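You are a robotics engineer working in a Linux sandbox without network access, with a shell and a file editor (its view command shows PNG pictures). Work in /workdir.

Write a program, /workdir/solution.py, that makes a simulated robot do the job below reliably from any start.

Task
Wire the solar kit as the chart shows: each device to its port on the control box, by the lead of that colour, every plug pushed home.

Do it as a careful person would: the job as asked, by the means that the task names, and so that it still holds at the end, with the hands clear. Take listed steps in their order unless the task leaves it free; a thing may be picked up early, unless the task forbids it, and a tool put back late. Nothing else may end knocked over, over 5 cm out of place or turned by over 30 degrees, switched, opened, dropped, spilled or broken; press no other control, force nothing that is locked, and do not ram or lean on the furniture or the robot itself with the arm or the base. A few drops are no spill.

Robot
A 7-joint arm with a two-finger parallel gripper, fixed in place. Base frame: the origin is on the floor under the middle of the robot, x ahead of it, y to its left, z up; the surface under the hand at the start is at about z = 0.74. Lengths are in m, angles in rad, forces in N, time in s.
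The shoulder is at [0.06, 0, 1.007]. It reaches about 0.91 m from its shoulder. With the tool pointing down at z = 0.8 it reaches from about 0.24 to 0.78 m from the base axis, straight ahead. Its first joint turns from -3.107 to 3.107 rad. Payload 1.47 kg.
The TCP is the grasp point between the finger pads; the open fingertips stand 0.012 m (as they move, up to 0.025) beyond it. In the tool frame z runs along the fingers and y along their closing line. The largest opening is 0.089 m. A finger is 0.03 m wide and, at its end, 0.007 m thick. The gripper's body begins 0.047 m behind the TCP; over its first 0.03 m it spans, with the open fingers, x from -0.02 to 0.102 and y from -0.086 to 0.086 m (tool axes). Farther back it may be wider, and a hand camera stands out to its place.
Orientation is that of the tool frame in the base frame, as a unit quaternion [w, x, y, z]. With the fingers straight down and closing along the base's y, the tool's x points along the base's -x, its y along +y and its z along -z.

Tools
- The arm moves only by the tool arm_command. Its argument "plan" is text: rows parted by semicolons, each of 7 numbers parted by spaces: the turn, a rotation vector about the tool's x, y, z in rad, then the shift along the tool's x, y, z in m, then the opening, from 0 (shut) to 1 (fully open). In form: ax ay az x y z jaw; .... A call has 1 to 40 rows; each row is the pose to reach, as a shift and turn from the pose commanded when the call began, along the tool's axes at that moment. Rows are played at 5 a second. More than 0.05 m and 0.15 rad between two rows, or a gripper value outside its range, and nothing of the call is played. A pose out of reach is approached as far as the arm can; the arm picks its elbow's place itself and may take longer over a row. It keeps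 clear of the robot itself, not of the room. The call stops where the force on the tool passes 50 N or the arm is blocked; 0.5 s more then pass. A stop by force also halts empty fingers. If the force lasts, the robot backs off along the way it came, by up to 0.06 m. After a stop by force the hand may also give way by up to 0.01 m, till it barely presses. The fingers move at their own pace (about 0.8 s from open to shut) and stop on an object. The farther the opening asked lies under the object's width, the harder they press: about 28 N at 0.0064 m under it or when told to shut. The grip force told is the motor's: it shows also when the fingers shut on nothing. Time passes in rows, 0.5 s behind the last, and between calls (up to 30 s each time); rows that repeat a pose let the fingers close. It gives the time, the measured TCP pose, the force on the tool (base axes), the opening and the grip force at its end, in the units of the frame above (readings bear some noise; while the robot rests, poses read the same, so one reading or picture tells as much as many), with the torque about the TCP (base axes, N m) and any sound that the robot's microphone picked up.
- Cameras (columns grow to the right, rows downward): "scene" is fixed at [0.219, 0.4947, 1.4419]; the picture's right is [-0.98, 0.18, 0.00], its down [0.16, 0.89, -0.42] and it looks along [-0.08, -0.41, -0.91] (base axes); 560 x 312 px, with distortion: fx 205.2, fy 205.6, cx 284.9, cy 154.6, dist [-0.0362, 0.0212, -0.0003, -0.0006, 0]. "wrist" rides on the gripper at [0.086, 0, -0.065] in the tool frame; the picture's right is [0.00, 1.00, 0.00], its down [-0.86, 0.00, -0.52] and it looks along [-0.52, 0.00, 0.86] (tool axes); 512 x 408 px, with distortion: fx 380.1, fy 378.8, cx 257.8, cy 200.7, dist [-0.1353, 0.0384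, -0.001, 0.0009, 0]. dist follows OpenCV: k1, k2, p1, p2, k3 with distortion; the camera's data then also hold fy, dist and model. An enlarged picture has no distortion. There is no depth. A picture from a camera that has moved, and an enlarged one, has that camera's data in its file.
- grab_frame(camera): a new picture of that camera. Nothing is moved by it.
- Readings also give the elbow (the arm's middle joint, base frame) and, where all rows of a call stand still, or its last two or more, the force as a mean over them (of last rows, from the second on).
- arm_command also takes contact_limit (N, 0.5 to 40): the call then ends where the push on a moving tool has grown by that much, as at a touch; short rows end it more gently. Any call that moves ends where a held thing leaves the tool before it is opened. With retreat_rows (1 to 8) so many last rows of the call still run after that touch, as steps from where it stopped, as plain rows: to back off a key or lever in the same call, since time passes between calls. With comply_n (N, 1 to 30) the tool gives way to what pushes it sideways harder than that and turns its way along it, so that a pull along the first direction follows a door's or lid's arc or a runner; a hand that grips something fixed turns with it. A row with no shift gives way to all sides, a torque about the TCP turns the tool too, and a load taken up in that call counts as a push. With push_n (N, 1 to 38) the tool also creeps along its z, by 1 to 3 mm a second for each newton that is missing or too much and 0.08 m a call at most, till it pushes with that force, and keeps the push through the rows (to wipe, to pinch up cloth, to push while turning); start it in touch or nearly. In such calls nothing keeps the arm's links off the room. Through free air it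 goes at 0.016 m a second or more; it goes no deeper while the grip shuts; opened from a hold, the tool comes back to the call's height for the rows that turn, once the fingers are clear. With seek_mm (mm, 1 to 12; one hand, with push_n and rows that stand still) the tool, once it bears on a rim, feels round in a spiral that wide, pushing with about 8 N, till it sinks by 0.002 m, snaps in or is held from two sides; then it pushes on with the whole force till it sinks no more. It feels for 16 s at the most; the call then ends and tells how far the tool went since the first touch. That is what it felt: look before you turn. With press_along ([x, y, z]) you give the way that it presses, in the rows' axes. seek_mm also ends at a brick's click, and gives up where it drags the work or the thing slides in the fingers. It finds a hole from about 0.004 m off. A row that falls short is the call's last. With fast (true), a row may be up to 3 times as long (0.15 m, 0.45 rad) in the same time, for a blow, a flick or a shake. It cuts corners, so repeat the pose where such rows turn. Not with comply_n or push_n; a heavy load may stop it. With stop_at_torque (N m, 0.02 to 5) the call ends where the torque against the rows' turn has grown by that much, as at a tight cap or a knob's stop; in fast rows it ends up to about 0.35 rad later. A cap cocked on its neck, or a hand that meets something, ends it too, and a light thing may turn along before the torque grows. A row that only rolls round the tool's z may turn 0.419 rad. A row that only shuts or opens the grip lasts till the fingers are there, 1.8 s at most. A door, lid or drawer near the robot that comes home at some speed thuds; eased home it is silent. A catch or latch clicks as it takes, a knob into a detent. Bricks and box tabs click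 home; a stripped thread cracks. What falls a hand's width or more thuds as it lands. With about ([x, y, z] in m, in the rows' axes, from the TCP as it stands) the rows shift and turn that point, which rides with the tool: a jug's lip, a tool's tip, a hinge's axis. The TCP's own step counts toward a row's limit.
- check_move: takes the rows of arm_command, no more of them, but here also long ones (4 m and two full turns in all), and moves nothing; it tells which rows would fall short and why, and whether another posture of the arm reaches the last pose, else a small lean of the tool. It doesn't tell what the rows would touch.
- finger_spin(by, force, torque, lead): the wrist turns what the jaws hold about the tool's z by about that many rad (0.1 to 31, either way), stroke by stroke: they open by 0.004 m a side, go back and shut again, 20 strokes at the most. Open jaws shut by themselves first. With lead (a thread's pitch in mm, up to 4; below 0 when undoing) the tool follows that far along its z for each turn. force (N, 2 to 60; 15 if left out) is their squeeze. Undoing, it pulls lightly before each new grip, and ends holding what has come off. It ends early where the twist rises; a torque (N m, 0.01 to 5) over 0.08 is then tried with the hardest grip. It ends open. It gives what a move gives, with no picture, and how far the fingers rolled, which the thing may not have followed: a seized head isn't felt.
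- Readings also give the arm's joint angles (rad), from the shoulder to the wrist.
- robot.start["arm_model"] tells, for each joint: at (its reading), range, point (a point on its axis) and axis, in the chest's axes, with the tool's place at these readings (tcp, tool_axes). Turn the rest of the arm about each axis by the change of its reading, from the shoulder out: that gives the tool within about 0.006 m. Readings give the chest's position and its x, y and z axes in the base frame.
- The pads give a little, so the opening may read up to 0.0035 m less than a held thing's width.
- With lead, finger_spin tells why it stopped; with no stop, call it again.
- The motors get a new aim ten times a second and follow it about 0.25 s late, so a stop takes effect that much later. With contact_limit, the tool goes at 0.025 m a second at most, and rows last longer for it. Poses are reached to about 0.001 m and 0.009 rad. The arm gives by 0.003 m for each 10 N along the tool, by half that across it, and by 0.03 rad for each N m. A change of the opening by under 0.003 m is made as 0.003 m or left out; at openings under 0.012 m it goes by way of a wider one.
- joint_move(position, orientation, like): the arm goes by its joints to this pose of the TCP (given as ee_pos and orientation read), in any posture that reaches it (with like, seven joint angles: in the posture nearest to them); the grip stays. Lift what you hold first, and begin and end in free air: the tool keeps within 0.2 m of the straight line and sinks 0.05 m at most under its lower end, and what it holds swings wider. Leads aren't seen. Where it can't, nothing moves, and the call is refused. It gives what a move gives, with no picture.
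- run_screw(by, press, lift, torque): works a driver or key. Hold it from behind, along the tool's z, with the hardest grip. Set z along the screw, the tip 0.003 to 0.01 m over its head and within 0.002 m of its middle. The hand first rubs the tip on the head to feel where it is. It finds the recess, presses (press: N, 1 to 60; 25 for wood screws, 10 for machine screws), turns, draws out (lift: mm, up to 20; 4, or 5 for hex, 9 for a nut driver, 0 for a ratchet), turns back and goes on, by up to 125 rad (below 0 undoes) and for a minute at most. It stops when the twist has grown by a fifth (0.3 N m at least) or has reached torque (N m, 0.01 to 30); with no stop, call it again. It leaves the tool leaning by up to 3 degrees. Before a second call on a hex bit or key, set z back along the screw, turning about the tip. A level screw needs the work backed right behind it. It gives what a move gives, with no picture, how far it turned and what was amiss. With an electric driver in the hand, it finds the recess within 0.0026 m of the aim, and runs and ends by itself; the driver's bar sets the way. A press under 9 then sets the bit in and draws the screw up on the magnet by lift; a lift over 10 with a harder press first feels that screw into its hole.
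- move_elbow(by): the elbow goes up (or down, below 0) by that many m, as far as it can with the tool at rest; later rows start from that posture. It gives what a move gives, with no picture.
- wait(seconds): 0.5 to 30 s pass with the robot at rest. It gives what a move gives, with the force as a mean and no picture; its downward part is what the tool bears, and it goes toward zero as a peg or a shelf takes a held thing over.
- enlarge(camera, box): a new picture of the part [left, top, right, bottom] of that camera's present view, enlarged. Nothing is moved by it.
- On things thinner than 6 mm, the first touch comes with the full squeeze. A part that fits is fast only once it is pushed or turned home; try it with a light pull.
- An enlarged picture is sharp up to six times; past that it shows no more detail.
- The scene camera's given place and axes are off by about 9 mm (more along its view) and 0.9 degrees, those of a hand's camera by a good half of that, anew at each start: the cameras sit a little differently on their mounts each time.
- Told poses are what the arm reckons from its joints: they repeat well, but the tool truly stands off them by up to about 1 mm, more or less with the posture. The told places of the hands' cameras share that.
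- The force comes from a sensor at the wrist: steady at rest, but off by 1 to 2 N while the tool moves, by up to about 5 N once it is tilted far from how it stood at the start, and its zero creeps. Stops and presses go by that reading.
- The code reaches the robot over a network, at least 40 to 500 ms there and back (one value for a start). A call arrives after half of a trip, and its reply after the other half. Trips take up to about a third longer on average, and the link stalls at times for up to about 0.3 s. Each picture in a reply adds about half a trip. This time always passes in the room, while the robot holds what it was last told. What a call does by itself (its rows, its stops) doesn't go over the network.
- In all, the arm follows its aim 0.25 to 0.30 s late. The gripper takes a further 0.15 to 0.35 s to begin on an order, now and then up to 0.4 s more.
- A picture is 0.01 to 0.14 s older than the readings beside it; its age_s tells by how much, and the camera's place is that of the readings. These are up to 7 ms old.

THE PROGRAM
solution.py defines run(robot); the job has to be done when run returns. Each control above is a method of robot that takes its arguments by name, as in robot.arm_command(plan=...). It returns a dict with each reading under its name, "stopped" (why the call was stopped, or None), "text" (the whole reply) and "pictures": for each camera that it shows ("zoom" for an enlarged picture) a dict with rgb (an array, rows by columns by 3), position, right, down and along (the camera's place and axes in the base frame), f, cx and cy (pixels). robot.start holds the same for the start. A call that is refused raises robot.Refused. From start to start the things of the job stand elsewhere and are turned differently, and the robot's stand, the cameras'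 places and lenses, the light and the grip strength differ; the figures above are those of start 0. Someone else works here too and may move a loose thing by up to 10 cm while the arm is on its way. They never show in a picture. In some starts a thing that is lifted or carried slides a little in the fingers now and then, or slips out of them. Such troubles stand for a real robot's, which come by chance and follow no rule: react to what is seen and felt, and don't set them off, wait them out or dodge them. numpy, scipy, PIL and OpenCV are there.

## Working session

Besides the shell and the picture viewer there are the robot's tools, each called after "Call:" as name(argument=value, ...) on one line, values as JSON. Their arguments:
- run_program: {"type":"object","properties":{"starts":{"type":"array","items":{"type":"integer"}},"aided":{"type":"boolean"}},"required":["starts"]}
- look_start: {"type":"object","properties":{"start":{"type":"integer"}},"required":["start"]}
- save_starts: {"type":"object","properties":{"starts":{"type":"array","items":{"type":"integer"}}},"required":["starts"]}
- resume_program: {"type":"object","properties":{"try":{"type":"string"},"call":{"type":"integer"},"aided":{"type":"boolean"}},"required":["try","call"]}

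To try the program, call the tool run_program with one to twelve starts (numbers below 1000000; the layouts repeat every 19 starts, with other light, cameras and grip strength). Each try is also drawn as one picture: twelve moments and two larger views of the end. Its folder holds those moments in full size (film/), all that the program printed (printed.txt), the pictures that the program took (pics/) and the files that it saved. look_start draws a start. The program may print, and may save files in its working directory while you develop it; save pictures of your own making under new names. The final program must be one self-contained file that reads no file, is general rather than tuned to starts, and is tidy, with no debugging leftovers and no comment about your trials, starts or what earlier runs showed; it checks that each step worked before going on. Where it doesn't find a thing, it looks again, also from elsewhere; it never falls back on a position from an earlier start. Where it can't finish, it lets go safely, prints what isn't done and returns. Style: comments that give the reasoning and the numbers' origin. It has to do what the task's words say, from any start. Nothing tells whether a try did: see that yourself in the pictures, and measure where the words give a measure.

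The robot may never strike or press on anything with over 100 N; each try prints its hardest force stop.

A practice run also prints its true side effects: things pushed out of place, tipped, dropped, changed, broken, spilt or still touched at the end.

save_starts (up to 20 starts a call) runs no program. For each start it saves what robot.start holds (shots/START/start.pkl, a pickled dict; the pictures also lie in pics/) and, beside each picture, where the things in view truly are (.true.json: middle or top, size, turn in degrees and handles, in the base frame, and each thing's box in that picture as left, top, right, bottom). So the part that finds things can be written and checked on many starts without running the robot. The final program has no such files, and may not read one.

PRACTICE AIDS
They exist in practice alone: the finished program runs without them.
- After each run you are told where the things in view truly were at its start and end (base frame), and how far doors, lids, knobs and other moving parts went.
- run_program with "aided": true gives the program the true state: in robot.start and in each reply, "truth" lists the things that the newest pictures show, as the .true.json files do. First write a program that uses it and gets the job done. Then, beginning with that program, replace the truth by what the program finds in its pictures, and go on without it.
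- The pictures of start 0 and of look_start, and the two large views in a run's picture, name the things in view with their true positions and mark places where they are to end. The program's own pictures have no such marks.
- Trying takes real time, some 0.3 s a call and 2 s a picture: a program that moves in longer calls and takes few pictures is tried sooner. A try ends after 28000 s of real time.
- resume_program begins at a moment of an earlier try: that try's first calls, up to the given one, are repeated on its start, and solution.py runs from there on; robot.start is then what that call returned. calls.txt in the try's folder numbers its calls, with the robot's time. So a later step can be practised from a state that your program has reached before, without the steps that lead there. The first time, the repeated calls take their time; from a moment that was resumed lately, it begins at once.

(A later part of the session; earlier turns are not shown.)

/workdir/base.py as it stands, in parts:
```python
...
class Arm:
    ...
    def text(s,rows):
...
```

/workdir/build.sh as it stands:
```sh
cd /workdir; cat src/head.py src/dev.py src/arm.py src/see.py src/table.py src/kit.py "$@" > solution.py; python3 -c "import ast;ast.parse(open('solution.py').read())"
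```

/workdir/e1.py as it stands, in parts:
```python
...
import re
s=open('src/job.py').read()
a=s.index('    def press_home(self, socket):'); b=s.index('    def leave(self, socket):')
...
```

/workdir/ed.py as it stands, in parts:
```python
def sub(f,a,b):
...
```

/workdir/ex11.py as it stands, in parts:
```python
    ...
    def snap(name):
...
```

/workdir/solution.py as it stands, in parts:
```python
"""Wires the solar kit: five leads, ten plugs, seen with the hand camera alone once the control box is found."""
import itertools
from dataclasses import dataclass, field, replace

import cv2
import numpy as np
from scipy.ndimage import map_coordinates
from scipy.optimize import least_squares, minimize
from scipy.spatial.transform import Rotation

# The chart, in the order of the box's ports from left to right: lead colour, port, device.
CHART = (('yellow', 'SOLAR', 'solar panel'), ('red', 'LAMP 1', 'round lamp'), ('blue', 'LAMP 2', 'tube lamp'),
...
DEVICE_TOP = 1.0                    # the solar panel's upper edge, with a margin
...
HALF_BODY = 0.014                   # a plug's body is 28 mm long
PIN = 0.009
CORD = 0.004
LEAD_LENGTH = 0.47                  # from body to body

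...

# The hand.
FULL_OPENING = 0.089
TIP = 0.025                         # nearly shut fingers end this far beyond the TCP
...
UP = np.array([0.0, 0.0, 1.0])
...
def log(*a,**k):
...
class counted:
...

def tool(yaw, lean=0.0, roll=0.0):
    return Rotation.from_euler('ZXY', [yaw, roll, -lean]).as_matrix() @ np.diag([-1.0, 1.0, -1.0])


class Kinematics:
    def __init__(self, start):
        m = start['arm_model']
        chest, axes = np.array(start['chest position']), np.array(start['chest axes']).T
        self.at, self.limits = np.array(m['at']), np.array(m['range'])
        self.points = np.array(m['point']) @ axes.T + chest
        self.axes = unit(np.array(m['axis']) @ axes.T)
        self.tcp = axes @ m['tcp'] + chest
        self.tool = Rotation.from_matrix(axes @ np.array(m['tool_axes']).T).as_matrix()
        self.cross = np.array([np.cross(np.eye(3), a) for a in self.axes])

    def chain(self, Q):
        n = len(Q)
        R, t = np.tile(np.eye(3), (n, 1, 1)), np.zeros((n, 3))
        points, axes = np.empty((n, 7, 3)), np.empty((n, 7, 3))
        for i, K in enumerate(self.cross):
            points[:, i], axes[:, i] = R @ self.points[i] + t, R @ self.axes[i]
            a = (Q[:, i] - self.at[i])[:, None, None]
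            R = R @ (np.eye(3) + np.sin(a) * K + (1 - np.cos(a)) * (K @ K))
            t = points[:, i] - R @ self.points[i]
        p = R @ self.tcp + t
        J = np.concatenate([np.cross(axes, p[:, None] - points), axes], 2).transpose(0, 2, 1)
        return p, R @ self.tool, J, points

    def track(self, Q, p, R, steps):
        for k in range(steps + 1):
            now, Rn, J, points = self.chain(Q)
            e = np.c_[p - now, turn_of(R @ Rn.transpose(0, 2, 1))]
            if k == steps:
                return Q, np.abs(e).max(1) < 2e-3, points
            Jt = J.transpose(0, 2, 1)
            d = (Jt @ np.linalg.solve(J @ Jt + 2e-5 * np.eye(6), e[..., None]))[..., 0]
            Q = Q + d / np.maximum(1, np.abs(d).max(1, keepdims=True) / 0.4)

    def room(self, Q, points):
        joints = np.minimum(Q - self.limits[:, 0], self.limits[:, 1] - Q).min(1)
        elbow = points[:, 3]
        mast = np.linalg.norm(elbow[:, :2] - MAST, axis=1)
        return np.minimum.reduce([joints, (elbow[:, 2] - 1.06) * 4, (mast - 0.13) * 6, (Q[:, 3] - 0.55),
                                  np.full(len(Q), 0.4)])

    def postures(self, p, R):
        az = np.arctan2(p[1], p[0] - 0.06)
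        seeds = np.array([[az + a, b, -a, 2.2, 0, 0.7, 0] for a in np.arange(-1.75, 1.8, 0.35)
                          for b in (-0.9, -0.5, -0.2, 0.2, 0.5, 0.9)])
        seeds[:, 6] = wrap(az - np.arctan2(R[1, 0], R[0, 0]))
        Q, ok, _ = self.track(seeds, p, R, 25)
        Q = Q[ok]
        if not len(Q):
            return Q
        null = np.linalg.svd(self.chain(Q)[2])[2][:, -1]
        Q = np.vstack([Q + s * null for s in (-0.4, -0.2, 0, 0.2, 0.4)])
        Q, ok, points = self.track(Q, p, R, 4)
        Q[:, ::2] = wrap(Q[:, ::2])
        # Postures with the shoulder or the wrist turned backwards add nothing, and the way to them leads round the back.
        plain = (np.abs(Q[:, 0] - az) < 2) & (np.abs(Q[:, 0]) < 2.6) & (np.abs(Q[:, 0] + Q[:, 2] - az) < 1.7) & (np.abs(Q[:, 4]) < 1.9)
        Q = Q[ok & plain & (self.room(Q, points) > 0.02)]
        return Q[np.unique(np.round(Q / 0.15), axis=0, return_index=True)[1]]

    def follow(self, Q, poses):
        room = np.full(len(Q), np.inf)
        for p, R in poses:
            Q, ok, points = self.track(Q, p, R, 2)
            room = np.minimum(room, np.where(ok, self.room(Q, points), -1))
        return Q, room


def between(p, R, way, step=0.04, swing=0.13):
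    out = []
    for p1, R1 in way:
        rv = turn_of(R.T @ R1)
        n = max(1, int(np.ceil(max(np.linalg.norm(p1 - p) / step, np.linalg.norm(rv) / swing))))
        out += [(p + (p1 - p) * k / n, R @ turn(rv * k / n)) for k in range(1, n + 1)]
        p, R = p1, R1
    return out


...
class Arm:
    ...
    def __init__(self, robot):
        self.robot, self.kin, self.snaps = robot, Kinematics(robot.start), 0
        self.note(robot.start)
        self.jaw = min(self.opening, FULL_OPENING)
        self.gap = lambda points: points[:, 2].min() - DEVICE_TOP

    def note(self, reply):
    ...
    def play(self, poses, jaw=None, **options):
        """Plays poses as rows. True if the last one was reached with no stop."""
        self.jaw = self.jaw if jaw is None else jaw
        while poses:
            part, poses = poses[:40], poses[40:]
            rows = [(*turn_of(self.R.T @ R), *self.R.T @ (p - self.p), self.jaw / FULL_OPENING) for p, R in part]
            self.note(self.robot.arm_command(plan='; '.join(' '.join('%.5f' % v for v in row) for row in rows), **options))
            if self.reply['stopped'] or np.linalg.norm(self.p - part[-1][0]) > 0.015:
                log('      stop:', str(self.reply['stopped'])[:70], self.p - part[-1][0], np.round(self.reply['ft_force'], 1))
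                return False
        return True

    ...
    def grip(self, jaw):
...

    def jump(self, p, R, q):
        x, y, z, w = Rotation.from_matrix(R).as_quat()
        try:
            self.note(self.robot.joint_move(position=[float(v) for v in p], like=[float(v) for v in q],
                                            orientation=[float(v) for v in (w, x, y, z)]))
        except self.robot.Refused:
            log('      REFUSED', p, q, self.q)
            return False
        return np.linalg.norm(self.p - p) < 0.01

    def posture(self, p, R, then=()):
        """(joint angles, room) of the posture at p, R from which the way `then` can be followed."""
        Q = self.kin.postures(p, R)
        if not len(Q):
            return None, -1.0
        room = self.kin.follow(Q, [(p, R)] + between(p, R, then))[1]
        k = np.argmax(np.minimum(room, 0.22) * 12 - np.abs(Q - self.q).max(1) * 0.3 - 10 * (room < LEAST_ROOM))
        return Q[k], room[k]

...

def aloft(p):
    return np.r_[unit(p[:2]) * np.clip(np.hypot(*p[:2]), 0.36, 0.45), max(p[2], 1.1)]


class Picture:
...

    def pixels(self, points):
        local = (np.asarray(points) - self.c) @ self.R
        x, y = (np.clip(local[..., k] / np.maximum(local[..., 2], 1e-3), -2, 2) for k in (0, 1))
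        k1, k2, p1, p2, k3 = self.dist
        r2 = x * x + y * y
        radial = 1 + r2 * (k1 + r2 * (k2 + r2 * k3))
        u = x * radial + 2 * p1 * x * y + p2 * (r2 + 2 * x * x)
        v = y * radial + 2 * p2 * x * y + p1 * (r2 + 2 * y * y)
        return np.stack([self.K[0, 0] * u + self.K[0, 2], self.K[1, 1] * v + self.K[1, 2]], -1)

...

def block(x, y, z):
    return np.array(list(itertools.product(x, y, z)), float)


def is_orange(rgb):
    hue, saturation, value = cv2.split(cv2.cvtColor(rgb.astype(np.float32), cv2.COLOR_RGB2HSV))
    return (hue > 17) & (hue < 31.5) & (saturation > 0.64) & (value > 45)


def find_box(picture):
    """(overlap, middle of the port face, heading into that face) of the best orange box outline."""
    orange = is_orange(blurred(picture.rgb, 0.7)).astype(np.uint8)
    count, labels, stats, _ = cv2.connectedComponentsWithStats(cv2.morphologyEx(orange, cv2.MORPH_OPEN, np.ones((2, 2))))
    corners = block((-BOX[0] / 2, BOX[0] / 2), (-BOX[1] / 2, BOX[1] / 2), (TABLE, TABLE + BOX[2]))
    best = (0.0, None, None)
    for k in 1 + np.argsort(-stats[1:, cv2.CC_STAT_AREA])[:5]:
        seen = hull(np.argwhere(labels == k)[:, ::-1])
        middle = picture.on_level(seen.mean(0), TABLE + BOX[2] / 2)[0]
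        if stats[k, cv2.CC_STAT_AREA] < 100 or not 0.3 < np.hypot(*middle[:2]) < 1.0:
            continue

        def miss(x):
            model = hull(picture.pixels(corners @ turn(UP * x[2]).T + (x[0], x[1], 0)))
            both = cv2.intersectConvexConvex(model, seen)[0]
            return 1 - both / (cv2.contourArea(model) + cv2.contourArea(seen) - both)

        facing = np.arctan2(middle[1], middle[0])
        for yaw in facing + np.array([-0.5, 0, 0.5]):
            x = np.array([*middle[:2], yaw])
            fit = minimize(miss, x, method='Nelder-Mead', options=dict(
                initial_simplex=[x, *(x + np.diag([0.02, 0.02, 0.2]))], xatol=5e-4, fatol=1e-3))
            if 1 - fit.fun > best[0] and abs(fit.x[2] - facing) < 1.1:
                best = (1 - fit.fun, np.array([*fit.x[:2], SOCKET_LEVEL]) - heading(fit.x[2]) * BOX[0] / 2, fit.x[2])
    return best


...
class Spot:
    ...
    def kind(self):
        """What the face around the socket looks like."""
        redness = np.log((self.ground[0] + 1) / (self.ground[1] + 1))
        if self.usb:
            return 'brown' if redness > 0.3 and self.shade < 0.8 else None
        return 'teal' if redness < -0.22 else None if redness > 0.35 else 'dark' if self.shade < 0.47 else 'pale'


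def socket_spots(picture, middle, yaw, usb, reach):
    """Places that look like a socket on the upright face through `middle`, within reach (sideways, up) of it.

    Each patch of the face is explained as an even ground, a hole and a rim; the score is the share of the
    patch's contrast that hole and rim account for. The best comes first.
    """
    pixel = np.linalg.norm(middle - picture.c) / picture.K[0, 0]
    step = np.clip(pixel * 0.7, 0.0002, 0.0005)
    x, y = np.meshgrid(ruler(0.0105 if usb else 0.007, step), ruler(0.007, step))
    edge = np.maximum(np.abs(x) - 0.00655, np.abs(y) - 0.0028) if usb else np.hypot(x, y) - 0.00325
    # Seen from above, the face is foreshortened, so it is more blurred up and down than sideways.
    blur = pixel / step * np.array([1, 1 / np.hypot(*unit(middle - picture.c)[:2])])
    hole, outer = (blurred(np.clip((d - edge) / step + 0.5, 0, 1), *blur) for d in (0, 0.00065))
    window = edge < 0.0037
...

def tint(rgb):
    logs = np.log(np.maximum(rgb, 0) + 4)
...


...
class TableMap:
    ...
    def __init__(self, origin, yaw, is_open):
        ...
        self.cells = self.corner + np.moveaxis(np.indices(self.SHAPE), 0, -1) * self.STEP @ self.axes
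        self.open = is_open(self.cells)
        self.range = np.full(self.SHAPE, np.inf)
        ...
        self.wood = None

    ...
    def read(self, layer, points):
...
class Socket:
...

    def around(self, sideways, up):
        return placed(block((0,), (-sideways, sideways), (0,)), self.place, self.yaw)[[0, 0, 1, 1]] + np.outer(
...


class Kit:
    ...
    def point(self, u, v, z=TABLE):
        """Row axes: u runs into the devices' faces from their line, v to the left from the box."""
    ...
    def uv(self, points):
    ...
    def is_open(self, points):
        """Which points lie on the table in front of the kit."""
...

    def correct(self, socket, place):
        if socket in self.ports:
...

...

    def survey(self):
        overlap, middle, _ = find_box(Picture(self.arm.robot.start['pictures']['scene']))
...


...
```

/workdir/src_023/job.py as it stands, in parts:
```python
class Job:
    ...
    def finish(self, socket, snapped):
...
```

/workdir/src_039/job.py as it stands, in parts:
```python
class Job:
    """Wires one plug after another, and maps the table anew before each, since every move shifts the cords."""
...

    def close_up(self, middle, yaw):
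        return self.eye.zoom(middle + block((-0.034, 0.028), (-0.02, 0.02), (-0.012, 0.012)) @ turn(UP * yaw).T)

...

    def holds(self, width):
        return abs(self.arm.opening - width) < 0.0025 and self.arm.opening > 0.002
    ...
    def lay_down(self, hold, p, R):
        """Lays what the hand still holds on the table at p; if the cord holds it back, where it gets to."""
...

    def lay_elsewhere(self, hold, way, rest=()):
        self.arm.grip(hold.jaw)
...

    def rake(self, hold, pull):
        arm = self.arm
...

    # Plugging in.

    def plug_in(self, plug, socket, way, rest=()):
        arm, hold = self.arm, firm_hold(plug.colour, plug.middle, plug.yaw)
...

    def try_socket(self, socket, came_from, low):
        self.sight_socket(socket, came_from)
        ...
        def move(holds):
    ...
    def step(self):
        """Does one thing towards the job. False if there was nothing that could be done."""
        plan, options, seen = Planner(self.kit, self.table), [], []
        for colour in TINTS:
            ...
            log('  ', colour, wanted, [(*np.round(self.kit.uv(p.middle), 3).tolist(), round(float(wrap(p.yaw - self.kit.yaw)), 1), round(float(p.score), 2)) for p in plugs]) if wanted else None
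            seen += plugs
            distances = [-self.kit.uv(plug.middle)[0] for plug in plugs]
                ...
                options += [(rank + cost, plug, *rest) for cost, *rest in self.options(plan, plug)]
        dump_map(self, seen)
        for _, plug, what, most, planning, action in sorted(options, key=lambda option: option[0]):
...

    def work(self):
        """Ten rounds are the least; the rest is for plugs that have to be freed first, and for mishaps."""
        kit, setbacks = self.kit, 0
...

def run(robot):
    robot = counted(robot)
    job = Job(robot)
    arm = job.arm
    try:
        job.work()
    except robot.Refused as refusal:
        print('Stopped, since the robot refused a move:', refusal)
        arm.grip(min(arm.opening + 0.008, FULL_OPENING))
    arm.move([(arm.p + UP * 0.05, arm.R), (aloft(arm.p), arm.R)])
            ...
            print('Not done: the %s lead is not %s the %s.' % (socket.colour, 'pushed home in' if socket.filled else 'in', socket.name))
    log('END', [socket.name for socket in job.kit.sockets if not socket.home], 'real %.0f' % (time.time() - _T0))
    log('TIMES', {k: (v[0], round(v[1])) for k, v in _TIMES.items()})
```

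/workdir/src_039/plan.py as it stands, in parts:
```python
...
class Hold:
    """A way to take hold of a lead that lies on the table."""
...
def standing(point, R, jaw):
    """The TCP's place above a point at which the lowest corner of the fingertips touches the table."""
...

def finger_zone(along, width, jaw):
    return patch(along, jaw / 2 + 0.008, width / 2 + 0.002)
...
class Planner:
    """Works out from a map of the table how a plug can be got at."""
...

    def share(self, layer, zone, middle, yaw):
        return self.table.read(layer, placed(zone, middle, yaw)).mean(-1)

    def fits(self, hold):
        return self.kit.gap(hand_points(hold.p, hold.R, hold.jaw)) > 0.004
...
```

View /workdir/v/a.png

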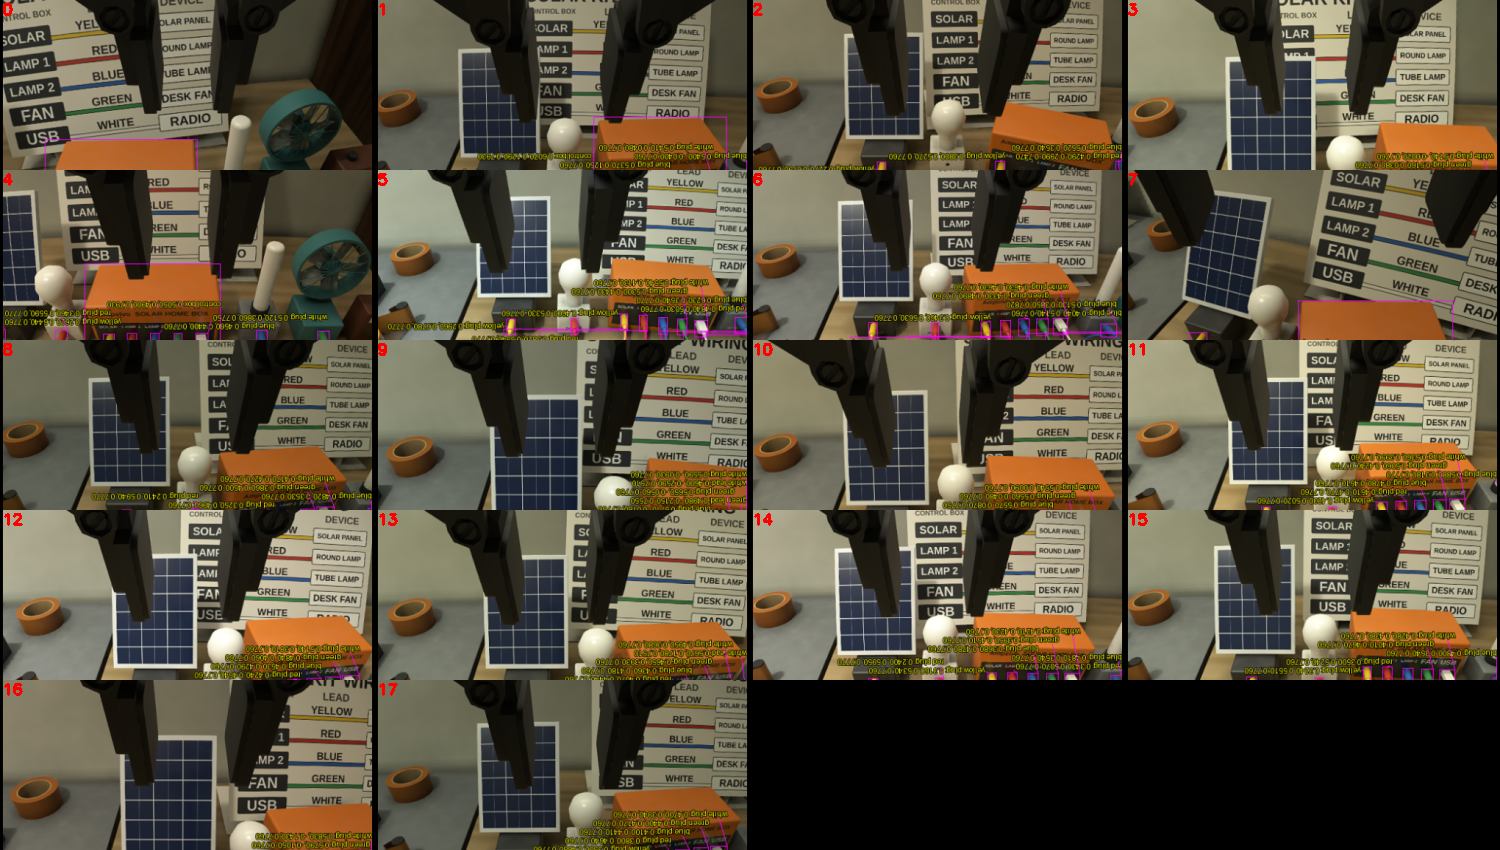

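```bash
cd /workdir && cat > e3.py <<'EOF'
from ed import sub
def doc(f, line, text):
    ind=' '*(len(line)-len(line.lstrip())+4)
    sub(f, line+'\n', line+'\n'+ind+'"""'+text.replace('\n','\n'+ind).replace('\n'+ind+'\n','\n\n')+('\n'+ind if '\n' in text else '')+'"""\n')
sub('head','''"""Wires the solar kit: five leads, ten plugs, seen with the hand camera alone once the control box is found."""''',
'''"""Wires the solar kit: five leads, ten plugs, seen with the hand camera alone once the control box is found.

1. Survey: find the box, fit the camera's mount on its ports, and find the devices' sockets along their row.
2. Map the table by colour, choose a plug, and take it. One that lies badly is first moved into the open.
3. Look at the socket once more, and push the plug in by feel till it is heard to snap. Then back to 2.
4. Look at all ten plugs, and put right any that is not home.

Lengths are in m, angles in rad, forces in N, all in the base frame unless a comment says otherwise.
"""''')
sub('head','''# The chart, in the order of the box's ports from left to right: lead colour, port, device.''','''# What the kit's chart says, in the order of the box's ports from left to right: lead colour, port, device.''')
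sub('head','''# The hand.
''','''# The hand, from the robot's description and from pictures of it.
''')
sub('head','''# Plugging in.
''','''# Plugging in, from the task's figures and from the wrist's force sensor.
''')
sub('head','''PIN = 0.009
CORD = 0.004
''','''PIN = 0.009                         # its pin's length
CORD = 0.004                        # the cord's thickness
''')
doc('arm','def tool(yaw, lean=0.0, roll=0.0):','The tool\'s axes with the fingers down, the camera behind them as seen along yaw, and the tips ahead by lean.')
sub('arm','class Kinematics:\n','class Kinematics:\n    """The arm\'s model, to know beforehand which posture gets through a whole move within the joints\' ranges."""\n\n')
doc('arm','    def chain(self, Q):','For each row of joint angles: the TCP, the tool\'s axes, the Jacobian and a point on each joint\'s axis.')
doc('arm','    def track(self, Q, p, R, steps):','Draws postures to a pose by damped least squares: (postures, which of them got there, joint points).')
doc('arm','    def room(self, Q, points):','How far each posture is from trouble, as an angle: a joint\'s limit, a low elbow, the mast, a stretched arm.')
doc('arm','    def postures(self, p, R):','A spread of postures that reach a pose, from seeds with the elbow swung from far left to far right.')
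doc('arm','    def follow(self, Q, poses):','The least room that each posture keeps along these poses.')
sub('arm','return Q, room\n','return room\n')
sub('arm','room = self.kin.follow(Q, [(p, R)] + between(p, R, then))[1]','room = self.kin.follow(Q, [(p, R)] + between(p, R, then))')
sub('arm','''        k = np.argmax(np.minimum(room, 0.22)''','''        # Room counts up to 0.22 rad; beyond that the nearest posture wins.
        k = np.argmax(np.minimum(room, 0.22)''')
doc('arm','def between(p, R, way, step=0.04, swing=0.13):','Cuts a way into poses that are close enough for rows, whose limits are 0.05 m and 0.15 rad.')
doc('arm','    def jump(self, p, R, q):','One move by the joints, to the posture nearest q. True if the hand got there.')
doc('arm','def aloft(p):','The place near p that is higher than all on the table, and easy for the arm.')
sub('arm','''        self.gap = lambda points: points[:, 2].min() - DEVICE_TOP
''','''        # How far points are from the nearest obstacle. Till the kit is found, anything may stand as high as a device.
        self.gap = lambda points: points[:, 2].min() - DEVICE_TOP
''')
sub('arm','''            part, poses = poses[:40], poses[40:]
''','''            part, poses = poses[:40], poses[40:]        # a call takes 40 rows
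''')
doc('see','    def pixels(self, points):','Where points show, by OpenCV\'s lens model.')
doc('see','def block(x, y, z):','All points with these coordinates.')
doc('see','def is_orange(rgb):','The box\'s colour: redder than the yellow lead, yellower than the red one, and richer than the wood.')
doc('see','def tint(rgb):','Chroma and brightness as logarithms, in which light and shade only add a constant.')
sub('see','''    count, labels, stats, _ = cv2''','''    _, labels, stats, _ = cv2''')
sub('see','''    edge = np.maximum(np.abs(x) - 0.00655''','''    # The distance from the hole's edge. A round hole is 6.5 mm wide, a USB hole 13.1 by 5.6 mm, their rim 0.65 mm.
    edge = np.maximum(np.abs(x) - 0.00655''')
sub('see','''        """What the face around the socket looks like."""''','''        """What the face around the socket looks like: the radio is brown, the fan teal, the panel's foot dark."""''')
doc('kit','    def correct(self, socket, place):','Moves a socket to where it was seen; a port takes the whole box along.')
doc('kit','    def survey(self):','Finds the box and the devices. The fixed camera only tells where to begin, as it may not show the box.')
doc('kit','    def around(self, sideways, up):','The corners of a patch of its face.')
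doc('plan','def finger_zone(along, width, jaw):','The patches of table that the two fingertips need, beside a thing of that width.')
doc('plan','    def share(self, layer, zone, middle, yaw):','How much of a zone, put at middle and turned by yaw, a layer of the map fills.')
doc('plan','    def fits(self, hold):','Whether the hand clears the kit in this hold.')
doc('job','    def close_up(self, middle, yaw):','An enlarged picture of a plug that is thought to be there.')
doc('job','    def holds(self, width):','Whether the fingers have stopped on something of that width; the pads give by a millimetre or two.')
doc('job','    def lay_elsewhere(self, hold, way, rest=()):','Moves a plug or its cord to a better place, or back where it was if something holds it.')
doc('job','    def rake(self, hold, pull):','Draws a cord away from the kit with shut fingers, where the hand has no room to grip.')
doc('job','    def plug_in(self, plug, socket, way, rest=()):','Takes a plug to its socket and pushes it home. If any step fails, the plug ends up lying on the table.')
doc('job','    def try_socket(self, socket, came_from, low):','Tries the place where the socket is seen, and then places around it. Returns what `insert` does.')
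sub('job','''    def work(self):
''','''    def finish(self):
        """Lays down whatever is still in the hand, takes the hand clear, and says what isn't done."""
        arm, kit = self.arm, self.kit
        if arm.jaw == 0 and arm.opening > 0.002:
            jaw = arm.opening + 0.008
            hold = Hold(standing(kit.point(-0.16, np.clip(kit.uv(arm.p)[1], -0.3, 0.3)), arm.R, jaw), arm.R, jaw, arm.opening)
            self.lay_down(hold, hold.p, hold.R)
        arm.move([(arm.p + UP * 0.05, arm.R), (aloft(arm.p), arm.R)])
        for socket in kit.sockets:
            if not socket.home:
                print('Not done: the %s lead is not %s the %s.' % (
                    socket.colour, 'pushed home in' if socket.filled else 'in', socket.name))

    def work(self):
''')
s=open('src/job.py').read(); a=s.index('def run(robot):'); b=s.index("    log('END'")
s=s[:a]+'''def run(robot):
    robot = counted(robot)
    job = Job(robot)
    try:
        job.work()
    except robot.Refused as refusal:
        print('Stopped, since the robot refused a move:', refusal)
    job.finish()
'''+s[b:]
open('src/job.py','w').write(s)
EOF
python3 e3.py && cat > strip.py <<'EOF'
"""Builds the final solution.py: the sources without the development statements."""
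import ast,re
s=''.join(open('src/%s.py'%f).read() for f in 'head arm see table kit plan job'.split())
L=s.split('\n'); drop=set()
for n in ast.walk(ast.parse(s)):
    v=n.value if isinstance(n,(ast.Expr,ast.Assign)) else None
    if isinstance(v,ast.IfExp): v=v.body
    if isinstance(v,ast.Call) and getattr(v.func,'id','') in('log','probe','peek','dump_map','counted'): drop|=set(range(n.lineno-1,n.end_lineno))
s='\n'.join(l for i,l in enumerate(L) if i not in drop and l.strip()!='seen += plugs')
s=s.replace('plan, options, seen = Planner(self.kit, self.table), [], []','plan, options = Planner(self.kit, self.table), []')
assert not re.search(r'_CALLS|_T0|\bprobe\(|(?<![.\w])log\([\'"]|pickle|open\(',s.replace('is_open(','')); compile(s,'s','exec')
open('solution.py','w').write(s); print(len(s.split('\n')),'lines; longest',max(map(len,s.split('\n'))),sum(len(l)>125 for l in s.split('\n')))
EOF
python3 strip.py && python3 -c "import solution" && sh build.sh src/plan.py src/job.py && python3 -c "import solution"
```

```text
1678 lines; longest 135 9
```

Call:
run_program(starts=[37,57,58,59,41,42,43,44,45,46,47,48])

```text
start 37: the simulator could not run this start; take another

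start 57: the simulator could not run this start; take another

start 58: the simulator could not run this start; take another

start 59: the simulator could not run this start; take another

start 41: the simulator could not run this start; take another

start 42: the simulator could not run this start; take another

start 43: the simulator could not run this start; take another

start 44: the simulator could not run this start; take another

start 45: the simulator could not run this start; take another

start 46: the simulator could not run this start; take another

start 47: the simulator could not run this start; take another

start 48: the simulator could not run this start; take another
```

```bash
cd /workdir; ls -d runs/04* 2>/dev/null; ls runs/040* 2>/dev/null | head; df -h /workdir /tmp | cat; du -sh runs; free -m | head -2
```

```text
Filesystem      Size  Used Avail Use% Mounted on
/dev/vda        252G  2.9G   79G   4% /
/dev/vda        252G  2.9G   79G   4% /
1.5G	runs
               total        used        free      shared  buff/cache   available
Mem:            3984         356        3495          13         364        3628
```

Call:
run_program(starts=[37,57,58,59,41,42])

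```text
start 37: the program ran to its end; ended at 774 s after 416 calls; force stops 0; side effects: none; picture: runs/041_start37/film.png
truly, at the start (base frame, m): yellow lead middle [0.252, 0.509, 0.744]; yellow plug middle [0.307, 0.379, 0.746], turned -148.0 degrees; yellow plug middle [0.337, 0.403, 0.747], turned -149.0 degrees; red lead middle [0.57, -0.014, 0.742]; red plug middle [0.491, 0.101, 0.746], turned 25.0 degrees; red plug middle [0.532, 0.12, 0.746], turned 25.0 degrees; blue lead middle [0.249, 0.409, 0.742]; blue plug middle [0.302, 0.28, 0.746], turned -148.0 degrees; blue plug middle [0.34, 0.304, 0.746], turned -148.0 degrees; green lead middle [0.34, 0.461, 0.742]; green plug middle [0.452, 0.378, 0.746], turned -118.0 degrees; green plug middle [0.472, 0.418, 0.746], turned -118.0 degrees; white lead middle [0.67, 0.198, 0.742]; white plug middle [0.545, 0.235, 0.745], turned 80.0 degrees; white plug middle [0.553, 0.279, 0.745], turned 80.0 degrees; control box middle [0.572, 0.478, 0.793], turned -43.0 degrees
truly, at the end (base frame, m): yellow lead middle [0.323, 0.527, 0.751]; yellow plug middle [0.297, 0.608, 0.777], turned 135.0 degrees; yellow plug middle [0.468, 0.479, 0.776], turned -44.0 degrees; red lead middle [0.348, 0.489, 0.755]; red plug middle [0.497, 0.453, 0.776], turned -43.0 degrees; red plug middle [0.382, 0.523, 0.776], turned -45.0 degrees; blue lead middle [0.516, 0.295, 0.755]; blue plug middle [0.524, 0.426, 0.777], turned -43.0 degrees; blue plug middle [0.623, 0.283, 0.776], turned 135.0 degrees; green lead middle [0.606, 0.258, 0.761]; green plug middle [0.553, 0.401, 0.776], turned -41.0 degrees; green plug middle [0.7, 0.205, 0.776], turned 136.0 degrees; white lead middle [0.638, 0.195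, 0.758]; white plug middle [0.581, 0.374, 0.776], turned -38.0 degrees; white plug middle [0.791, 0.113, 0.775], turned -45.0 degrees

start 57: the program ran to its end; ended at 1793 s after 977 calls; force stops 0; side effects: none; picture: runs/041_start57/film.png
truly, at the start (base frame, m): yellow lead middle [0.465, 0.361, 0.742]; yellow plug middle [0.433, 0.226, 0.747], turned 176.0 degrees; yellow plug middle [0.477, 0.222, 0.747], turned 176.0 degrees; red lead middle [0.416, -0.225, 0.743]; red plug middle [0.327, -0.114, 0.747], turned 29.0 degrees; red plug middle [0.368, -0.096, 0.747], turned 32.0 degrees; blue lead middle [0.269, 0.205, 0.742]; blue plug middle [0.293, 0.068, 0.746], turned -161.0 degrees; blue plug middle [0.335, 0.083, 0.746], turned -161.0 degrees; green lead middle [0.491, 0.258, 0.743]; green plug middle [0.411, 0.145, 0.746], turned -168.0 degrees; green plug middle [0.455, 0.155, 0.746], turned -168.0 degrees; white lead middle [0.373, -0.1, 0.743]; white plug middle [0.385, 0.038, 0.745], turned -14.0 degrees; white plug middle [0.429, 0.027, 0.745], turned -14.0 degrees
truly, at the end (base frame, m): yellow lead middle [0.503, 0.33, 0.759]; yellow plug middle [0.556, 0.202, 0.776], turned 81.0 degrees; yellow plug middle [0.54, 0.42, 0.777], turned -89.0 degrees; red lead middle [0.432, 0.275, 0.762]; red plug middle [0.54, 0.3, 0.776], turned 90.0 degrees; red plug middle [0.551, 0.164, 0.776], turned -98.0 degrees; blue lead middle [0.418, 0.03, 0.755]; blue plug middle [0.547, 0.126, 0.776], turned -97.0 degrees; blue plug middle [0.54, -0.04, 0.776], turned 90.0 degrees; green lead middle [0.435, -0.045, 0.752]; green plug middle [0.542, 0.088, 0.777], turned -95.0 degrees; green plug middle [0.54, -0.149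, 0.776], turned 89.0 degrees; white lead middle [0.375, -0.088, 0.76]; white plug middle [0.373, 0.066, 0.751], turned -153.0 degrees; white plug middle [0.401, -0.228, 0.748], turned -24.0 degrees
Not done: the white lead is not in the USB port.
Not done: the white lead is not in the radio.

start 58: the program ran to its end; ended at 1112 s after 572 calls; force stops 0; side effects: none; picture: runs/041_start58/film.png
truly, at the start (base frame, m): yellow lead middle [0.474, 0.184, 0.742]; yellow plug middle [0.387, 0.075, 0.746], turned 151.0 degrees; yellow plug middle [0.426, 0.053, 0.746], turned 151.0 degrees; red lead middle [0.383, -0.136, 0.743]; red plug middle [0.296, -0.029, 0.746], turned 37.0 degrees; red plug middle [0.332, -0.006, 0.746], turned 30.0 degrees; blue lead middle [0.331, 0.355, 0.742]; blue plug middle [0.295, 0.22, 0.746], turned 174.0 degrees; blue plug middle [0.34, 0.216, 0.746], turned 174.0 degrees; green lead middle [0.523, 0.344, 0.761]; green plug middle [0.46, 0.228, 0.746], turned 152.0 degrees; green plug middle [0.502, 0.209, 0.746], turned 154.0 degrees; white lead middle [0.445, -0.18, 0.743]; white plug middle [0.479, -0.045, 0.745], turned -24.0 degrees; white plug middle [0.52, -0.064, 0.745], turned -23.0 degrees; control box middle [0.605, 0.129, 0.793], turned -85.0 degrees
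truly, at the end (base frame, m): yellow lead middle [0.411, 0.312, 0.762]; yellow plug middle [0.523, 0.197, 0.776], turned -83.0 degrees; yellow plug middle [0.54, 0.42, 0.776], turned 91.0 degrees; red lead middle [0.476, 0.27, 0.754]; red plug middle [0.527, 0.159, 0.776], turned -84.0 degrees; red plug middle [0.54, 0.299, 0.776], turned 93.0 degrees; blue lead middle [0.418, 0.034, 0.755]; blue plug middle [0.531, 0.121, 0.776], turned -83.0 degrees; blue plug middle [0.54, -0.04, 0.777], turned -90.0 degrees; green lead middle [0.445, -0.033, 0.764]; green plug middle [0.539, -0.15, 0.776], turned 91.0 degrees; green plug middle [0.535, 0.083, 0.776], turned -83.0 degrees; white lead middle [0.467, -0.124, 0.76]; white plug middle [0.54, 0.045, 0.776], turned -81.0 degrees; white plug middle [0.54, -0.28, 0.775], turned -90.0 degrees; control box middle [0.601, 0.129, 0.793], turned -84.0 degrees

start 59: the program ran to its end; ended at 976 s after 505 calls; force stops 0; side effects: none; picture: runs/041_start59/film.png
truly, at the start (base frame, m): yellow lead middle [0.224, 0.468, 0.742]; yellow plug middle [0.307, 0.356, 0.746], turned -134.0 degrees; yellow plug middle [0.338, 0.389, 0.746], turned -134.0 degrees; red lead middle [0.499, 0.171, 0.744]; red plug middle [0.361, 0.168, 0.746], turned 81.0 degrees; red plug middle [0.363, 0.19, 0.746], turned 93.0 degrees; blue lead middle [0.074, 0.46, 0.742]; blue plug middle [0.158, 0.348, 0.746], turned -134.0 degrees; blue plug middle [0.189, 0.381, 0.746], turned -134.0 degrees; green lead middle [0.281, 0.55, 0.742]; green plug middle [0.352, 0.43, 0.746], turned -140.0 degrees; green plug middle [0.386, 0.459, 0.746], turned -140.0 degrees; white lead middle [0.477, 0.231, 0.744]; white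 plug middle [0.39, 0.335, 0.745], turned 32.0 degrees; white plug middle [0.425, 0.363, 0.745], turned 29.0 degrees; control box middle [0.488, 0.504, 0.793], turned -58.0 degrees
truly, at the end (base frame, m): yellow lead middle [0.25, 0.555, 0.752]; yellow plug middle [0.388, 0.531, 0.776], turned -58.0 degrees; yellow plug middle [0.227, 0.678, 0.776], turned -43.0 degrees; red lead middle [0.266, 0.554, 0.772]; red plug middle [0.409, 0.498, 0.776], turned -57.0 degrees; red plug middle [0.312, 0.593, 0.777], turned -116.0 degrees; blue lead middle [0.435, 0.305, 0.754]; blue plug middle [0.552, 0.352, 0.776], turned -43.0 degrees; blue plug middle [0.43, 0.467, 0.776], turned -58.0 degrees; green lead middle [0.452, 0.271, 0.756]; green plug middle [0.449, 0.434, 0.776], turned -57.0 degrees; green plug middle [0.629, 0.276, 0.775], turned 136.0 degrees; white lead middle [0.554, 0.26, 0.762]; white plug middle [0.72, 0.184, 0.776], turned 131.0 degrees; white plug middle [0.47, 0.401, 0.776], turned -55.0 degrees

start 41: the program ran to its end; ended at 859 s after 480 calls; force stops 2, the hardest at 74 N; side effects: solar box tipped; picture: runs/041_start41/film.png
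truly, at the start (base frame, m): yellow lead middle [0.411, 0.161, 0.742]; yellow plug middle [0.409, 0.021, 0.746], turned -171.0 degrees; yellow plug middle [0.454, 0.028, 0.746], turned -171.0 degrees; red lead middle [0.358, -0.238, 0.742]; red plug middle [0.274, -0.127, 0.746], turned 28.0 degrees; red plug middle [0.314, -0.106, 0.746], turned 28.0 degrees; blue lead middle [0.227, 0.172, 0.742]; blue plug middle [0.228, 0.033, 0.746], turned -171.0 degrees; blue plug middle [0.272, 0.04, 0.746], turned -171.0 degrees; green lead middle [0.393, 0.301, 0.743]; green plug middle [0.417, 0.164, 0.746], turned -161.0 degrees; green plug middle [0.46, 0.179, 0.746], turned -161.0 degrees; white lead middle [0.458, -0.225, 0.742]; white plug middle [0.403, -0.103, 0.745], turned 22.0 degrees; white plug middle [0.445, -0.086, 0.745], turned 22.0 degrees; control box middle [0.587, 0.073, 0.793], turned -92.0 degrees
truly, at the end (base frame, m): yellow lead middle [0.396, 0.157, 0.742]; yellow plug middle [0.38, 0.019, 0.746], turned 177.0 degrees; yellow plug middle [0.394, 0.022, 0.746], turned 173.0 degrees; red lead middle [0.358, -0.238, 0.742]; red plug middle [0.274, -0.127, 0.747], turned 28.0 degrees; red plug middle [0.313, -0.106, 0.747], turned 28.0 degrees; blue lead middle [0.225, 0.174, 0.742]; blue plug middle [0.227, 0.033, 0.747], turned -172.0 degrees; blue plug middle [0.243, 0.045, 0.747], turned 171.0 degrees; green lead middle [0.317, -0.008, 0.746]; green plug middle [0.412, 0.032, 0.746], turned 16.0 degrees; green plug middle [0.439, -0.147, 0.747], turned 56.0 degrees; white lead middle [0.357, -0.063, 0.809]; white plug middle [0.46, -0.033, 0.868], turned -87.0 degrees; white plug middle [0.217, -0.032, 0.746], turned 156.0 degrees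; control box middle [0.473, 0.046, 0.795], turned -87.0 degrees
Not done: the yellow lead is not in the SOLAR port.
Not done: the red lead is not in the LAMP 1 port.
Not done: the blue lead is not in the LAMP 2 port.
Not done: the green lead is not in the FAN port.
Not done: the yellow lead is not in the solar panel.
Not done: the red lead is not in the round lamp.
Not done: the blue lead is not in the tube lamp.
Not done: the green lead is not in the desk fan.
Not done: the white lead is not in the radio.

start 42: the program ran to its end; ended at 898 s after 479 calls; force stops 0; side effects: none; picture: runs/041_start42/film.png
truly, at the start (base frame, m): yellow lead middle [0.178, 0.435, 0.743]; yellow plug middle [0.301, 0.372, 0.746], turned -109.0 degrees; yellow plug middle [0.316, 0.415, 0.746], turned -110.0 degrees; red lead middle [0.468, 0.068, 0.742]; red plug middle [0.415, 0.197, 0.746], turned 13.0 degrees; red plug middle [0.459, 0.207, 0.746], turned 13.0 degrees; blue lead middle [0.168, 0.39, 0.743]; blue plug middle [0.253, 0.289, 0.746], turned -125.0 degrees; blue plug middle [0.291, 0.312, 0.746], turned -124.0 degrees; green lead middle [0.255, 0.441, 0.743]; green plug middle [0.355, 0.375, 0.746], turned -96.0 degrees; green plug middle [0.403, 0.402, 0.746], turned -113.0 degrees; white lead middle [0.588, 0.099, 0.742]; white plug middle [0.546, 0.232, 0.745], turned 8.0 degrees; white plug middle [0.59, 0.238, 0.745], turned 8.0 degrees; control box middle [0.505, 0.49, 0.793], turned -44.0 degrees
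truly, at the end (base frame, m): yellow lead middle [0.253, 0.527, 0.758]; yellow plug middle [0.262, 0.643, 0.777], turned -44.0 degrees; yellow plug middle [0.402, 0.492, 0.776], turned 137.0 degrees; red lead middle [0.349, 0.483, 0.756]; red plug middle [0.429, 0.466, 0.776], turned -45.0 degrees; red plug middle [0.346, 0.558, 0.776], turned 135.0 degrees; blue lead middle [0.487, 0.296, 0.761]; blue plug middle [0.456, 0.44, 0.776], turned -45.0 degrees; blue plug middle [0.588, 0.318, 0.777], turned -41.0 degrees; green lead middle [0.545, 0.27, 0.764]; green plug middle [0.483, 0.413, 0.776], turned -44.0 degrees; green plug middle [0.665, 0.24, 0.777], turned 137.0 degrees; white lead middle [0.573, 0.203, 0.751]; white plug middle [0.511, 0.386, 0.776], turned -42.0 degrees; white plug middle [0.757, 0.149, 0.776], turned 135.0 degrees
```

```bash
cd /workdir; python3 sm.py 041_start41 041_start57 2>&1 | cut -c1-1800; grep -n -v "^       \[" runs/041_start41/log.txt | sed -n 20,75p | cut -c1-170
```

```text
== 041_start41
29 IN w(-10,-18)USB: home F10; 68 IN w(-22,-32)radio: home F17; 105 body g(-9,9):; 125 IN g(-15,26)FAN: low4.8 STOP(stopped in row 2: the held thing left the to) STOP(stopped in row 2: the held thing left the to) stuck F2; 176 body g(-9,-26): STOP(force) STOP(force) STOP(force) STOP(force) STOP(force); 197 cord g(-9,-26): STOP(force) low3.9; 211 body y(-10,-6): STOP(force) low14.2; 226 IN g(-9,-26)FAN: low4.0 STOP(force) STOP(force) STOP(force) STOP(force) pop, thud 244 BOX MOVED BOX MOVED BOX MOVED BOX MOVED BOX MOVED BOX MOVED BOX MOVED BOX MOVED BOX MOVED BOX MOVED BOX MOVED BOX MOVED BOX MOVED BOX MOVED BOX MOVED BOX MOVED BOX MOVED BOX MOVED BOX MOVED BOX MOVED BOX MOVED BOX MOVED BOX MOVED BOX MOVED BOX MOVED BOX MOVED BOX MOVED BOX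 MOVED | check radio None REF | check USB port None; END ['SOLAR port', 'LAMP 1 port', 'LAMP 2 port', 'FAN port', 'solar panel', 'round lamp', 'tube lamp', 'desk fan', 'radio'] real 1117
== 041_start57
29 IN b(-26,-6)LAMP 2: home F13; 68 IN b(-9,-27)tube: home F21; 106 IN g(-14,2)FAN: home F15; 144 IN g(-9,-28)fan: home F25; 184 cord y(-12,9):; 206 IN y(-15,14)SOLAR: home F13; 247 IN y(-14,27)panel: home F10; 283 IN r(-19,-23)LAMP 1: missed F14 missed F14 home F15; 352 IN r(-11,24)round: home F8; 389 IN w(-18,-9)USB: op11.2 NOTE tip; 409 IN w(-17,-10)USB: op11.2 NOTE tip; 429 IN w(-18,-10)USB: STOP(force); 448 body w(-18,-10):; 469 IN w(-13,-36)USB: low10.4 op10.8 NOTE tip; 489 IN w(-14,-36)USB: op10.8 NOTE tip; 510 IN w(-13,-36)USB: low10.3 op11.2 NOTE tip; 530 IN w(-23,-1)USB: low10.1 STOP(stopped in row 2: the held thing left the to) stuck F-0; 584 IN w(-14,-35)USB: low10.2 op11.2 NOTE tip; 604 IN w(-12,-35)USB: low9.8 op11.2 NOTE tip; 624 body w(-13,-35): op10.8 NOTE tip; 644 IN w(-11,-35)USB: low9.7 op11.2 NOTE tip; 664 drag w(-12,-35): op2.9; 683 IN w(-13,-26)USB: op10.8 NOTE tip; 704 IN w(-12,-26)USB: op11.2 NOTE tip; 725 body w(-13,-26): op11.2 NOTE tip; 744 IN w(-11,-26)USB: op11.2 NOTE tip; 765 cord w(-12,-26): op2.9; 787 body w(-25,-10): op10.8 NOTE tip; 805 IN w(-27,-10)USB: op11.2 NOTE tip; 825 IN w(-26,-9)USB: op11.2 NOTE tip; 845 IN w(-28,-10)USB: op11.2 NOTE tip; 865 body w(-27,-9): op11.2 NOTE tip; 883 IN w(-29,-10)USB: op10.8 NOTE tip; 904 body w(-28,-9): op11.2 NOTE tip; 922 IN w(-30,-10)USB: op11.2 NOTE tip; 943 cord w(-30,-10): op2.9 | check desk fan 0.0022661593010 | check tube lamp 0.001690469053 | check FAN port -0.003598910814 | check LAMP 2 port -0.001845495 | check SOLAR port 0.00183925289; END ['USB port', 'radio'] real 2492
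20:   blue 2 [(-0.279, -0.045, -1.4, 1.39), (-0.234, -0.038, -1.4, 1.37)]
21:   green 2 [(-0.087, 0.085, -1.2, 1.35), (-0.045, 0.099, -1.2, 1.33)]
22:      hindered by {'white'}
23:   white 2 [(-0.103, -0.18, 2.0, 1.39), (-0.061, -0.163, 1.9, 1.31)]
24:    landing [-0.23 -0.34] swing -1.0 part 1.0
25:>> plug in white [-0.103  -0.1803] USB port t 61.1 call 29 real 43
26:    pitch 0.30
27:    fit [ 0.0021  0.0007 -0.0269  0.    ] mismatch 0.15 call 33
28:      stop: stopped in row 7: the force on the tool changed by as much as was aske [0.     0.0001 0.0029] [0.1 0.  0.9]
29:    lowered -0.0001 [0.1 0.  0.9]
30:    opening 0.0168
31:  measure USB port [('0.94', None, array([0.0006, 0.0013, 0.    ]))]
43:      HEARD : snap 57
45:    insert home end [-1.2 -1.2  1. ] aim [0.     0.     0.0012] call 58
46:   yellow 2 [(-0.052, -0.051, -1.4, 1.24), (-0.098, -0.046, -1.4, 1.05)]
47:   red 2 [(-0.231, -0.202, 2.0, 1.41), (-0.193, -0.183, 2.1, 1.2)]
48:      hindered by {'white'}
49:   blue 2 [(-0.279, -0.045, -1.4, 1.39), (-0.234, -0.038, -1.4, 1.37)]
50:   green 2 [(-0.087, 0.085, -1.2, 1.35), (-0.045, 0.099, -1.2, 1.33)]
51:      hindered by {'white'}
52:   white 1 [(-0.219, -0.322, -2.1, 1.45)]
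53:>> plug in white [-0.2192 -0.3222] radio t 151.8 call 68 real 170
54:    pitch 0.13
55:    fit [ 0.0016  0.0021 -0.0131  0.    ] mismatch 0.07 call 72
56:      stop: stopped in row 7: the force on the tool changed by as much as was aske [ 0.0002 -0.0004  0.0033] [ 0.2 -0.4  0.8]
57:    lowered 0.0003 [ 0.2 -0.4  0.8]
58:    opening 0.0168
59:  measure radio [('0.88', 'brown', array([ 0.001, -0.001,  0.   ]))]
72:      HEARD : snap 94
74:    insert home end [-4.1  0.1 -0.3] aim [ 0.     -0.0004  0.0011] call 95
75:      NOREACH [0.3152 0.0454 1.0894]
76:   yellow 2 [(-0.096, -0.056, -1.4, 1.3), (-0.052, -0.05, -1.4, 1.24)]
77:      hindered by {'green'}
78:   red 2 [(-0.232, -0.203, 2.1, 1.41), (-0.194, -0.183, 2.1, 1.41)]
79:   blue 2 [(-0.234, -0.037, -1.4, 1.39), (-0.279, -0.043, -1.4, 1.34)]
80:   green 2 [(-0.088, 0.088, -1.2, 1.36), (-0.045, 0.102, -1.2, 1.32)]
81:    landing [-0.15 -0.06] swing -3.5 part 1.0
82:>> move by body green [-0.0878  0.0877]  t 222.6 call 105 real 268
83:    lowered 0.0035 [-0.2  0.2  1.2]
84:    opening 0.0128
85:   yellow 2 [(-0.096, -0.057, -1.4, 1.28), (-0.052, -0.051, -1.4, 1.25)]
86:      hindered by {'green'}
87:   red 2 [(-0.232, -0.202, 2.0, 1.41), (-0.193, -0.182, 2.0, 1.41)]
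88:   blue 2 [(-0.279, -0.045, -1.4, 1.39), (-0.234, -0.038, -1.4, 1.37)]
89:   green 2 [(-0.149, -0.041, -1.7, 1.34), (-0.153, 0.259, 1.2, 1.32)]
90:    landing [-0.11 -0.29] swing 5.0 part 0.0
91:>> plug in green [-0.1525  0.2594] FAN port t 290.0 call 125 real 374
92:    pitch 0.16
93:    fit [-0.001  -0.0024 -0.0261  0.1649] mismatch 0.08 call 129
94:    lowered 0.0048 [ 0.5  0.1 -0.1]
95:    opening 0.0116
96:  measure FAN port [('0.93', 'dark', array([-0.0008, -0.0017,  0.    ]))]
104:      stop: stopped in row 2: the held thing left the tool; the commanded pose is  [ 0.0041 -0.0004  0.0016] [1.1 0.2 1.4]
106:      stop: stopped in row 2: the held thing left the tool; the commanded pose is  [-0.001   0.0001  0.0003] [-0.9  0.2  1.4]
111:    insert stuck end [ 5.2 -0.8  3.9] aim [ 0.     -0.0003  0.0008] call 153
112:  measure desk fan [('0.97', 'teal', array([0.0009, 0.0004, 0.    ]))]
```

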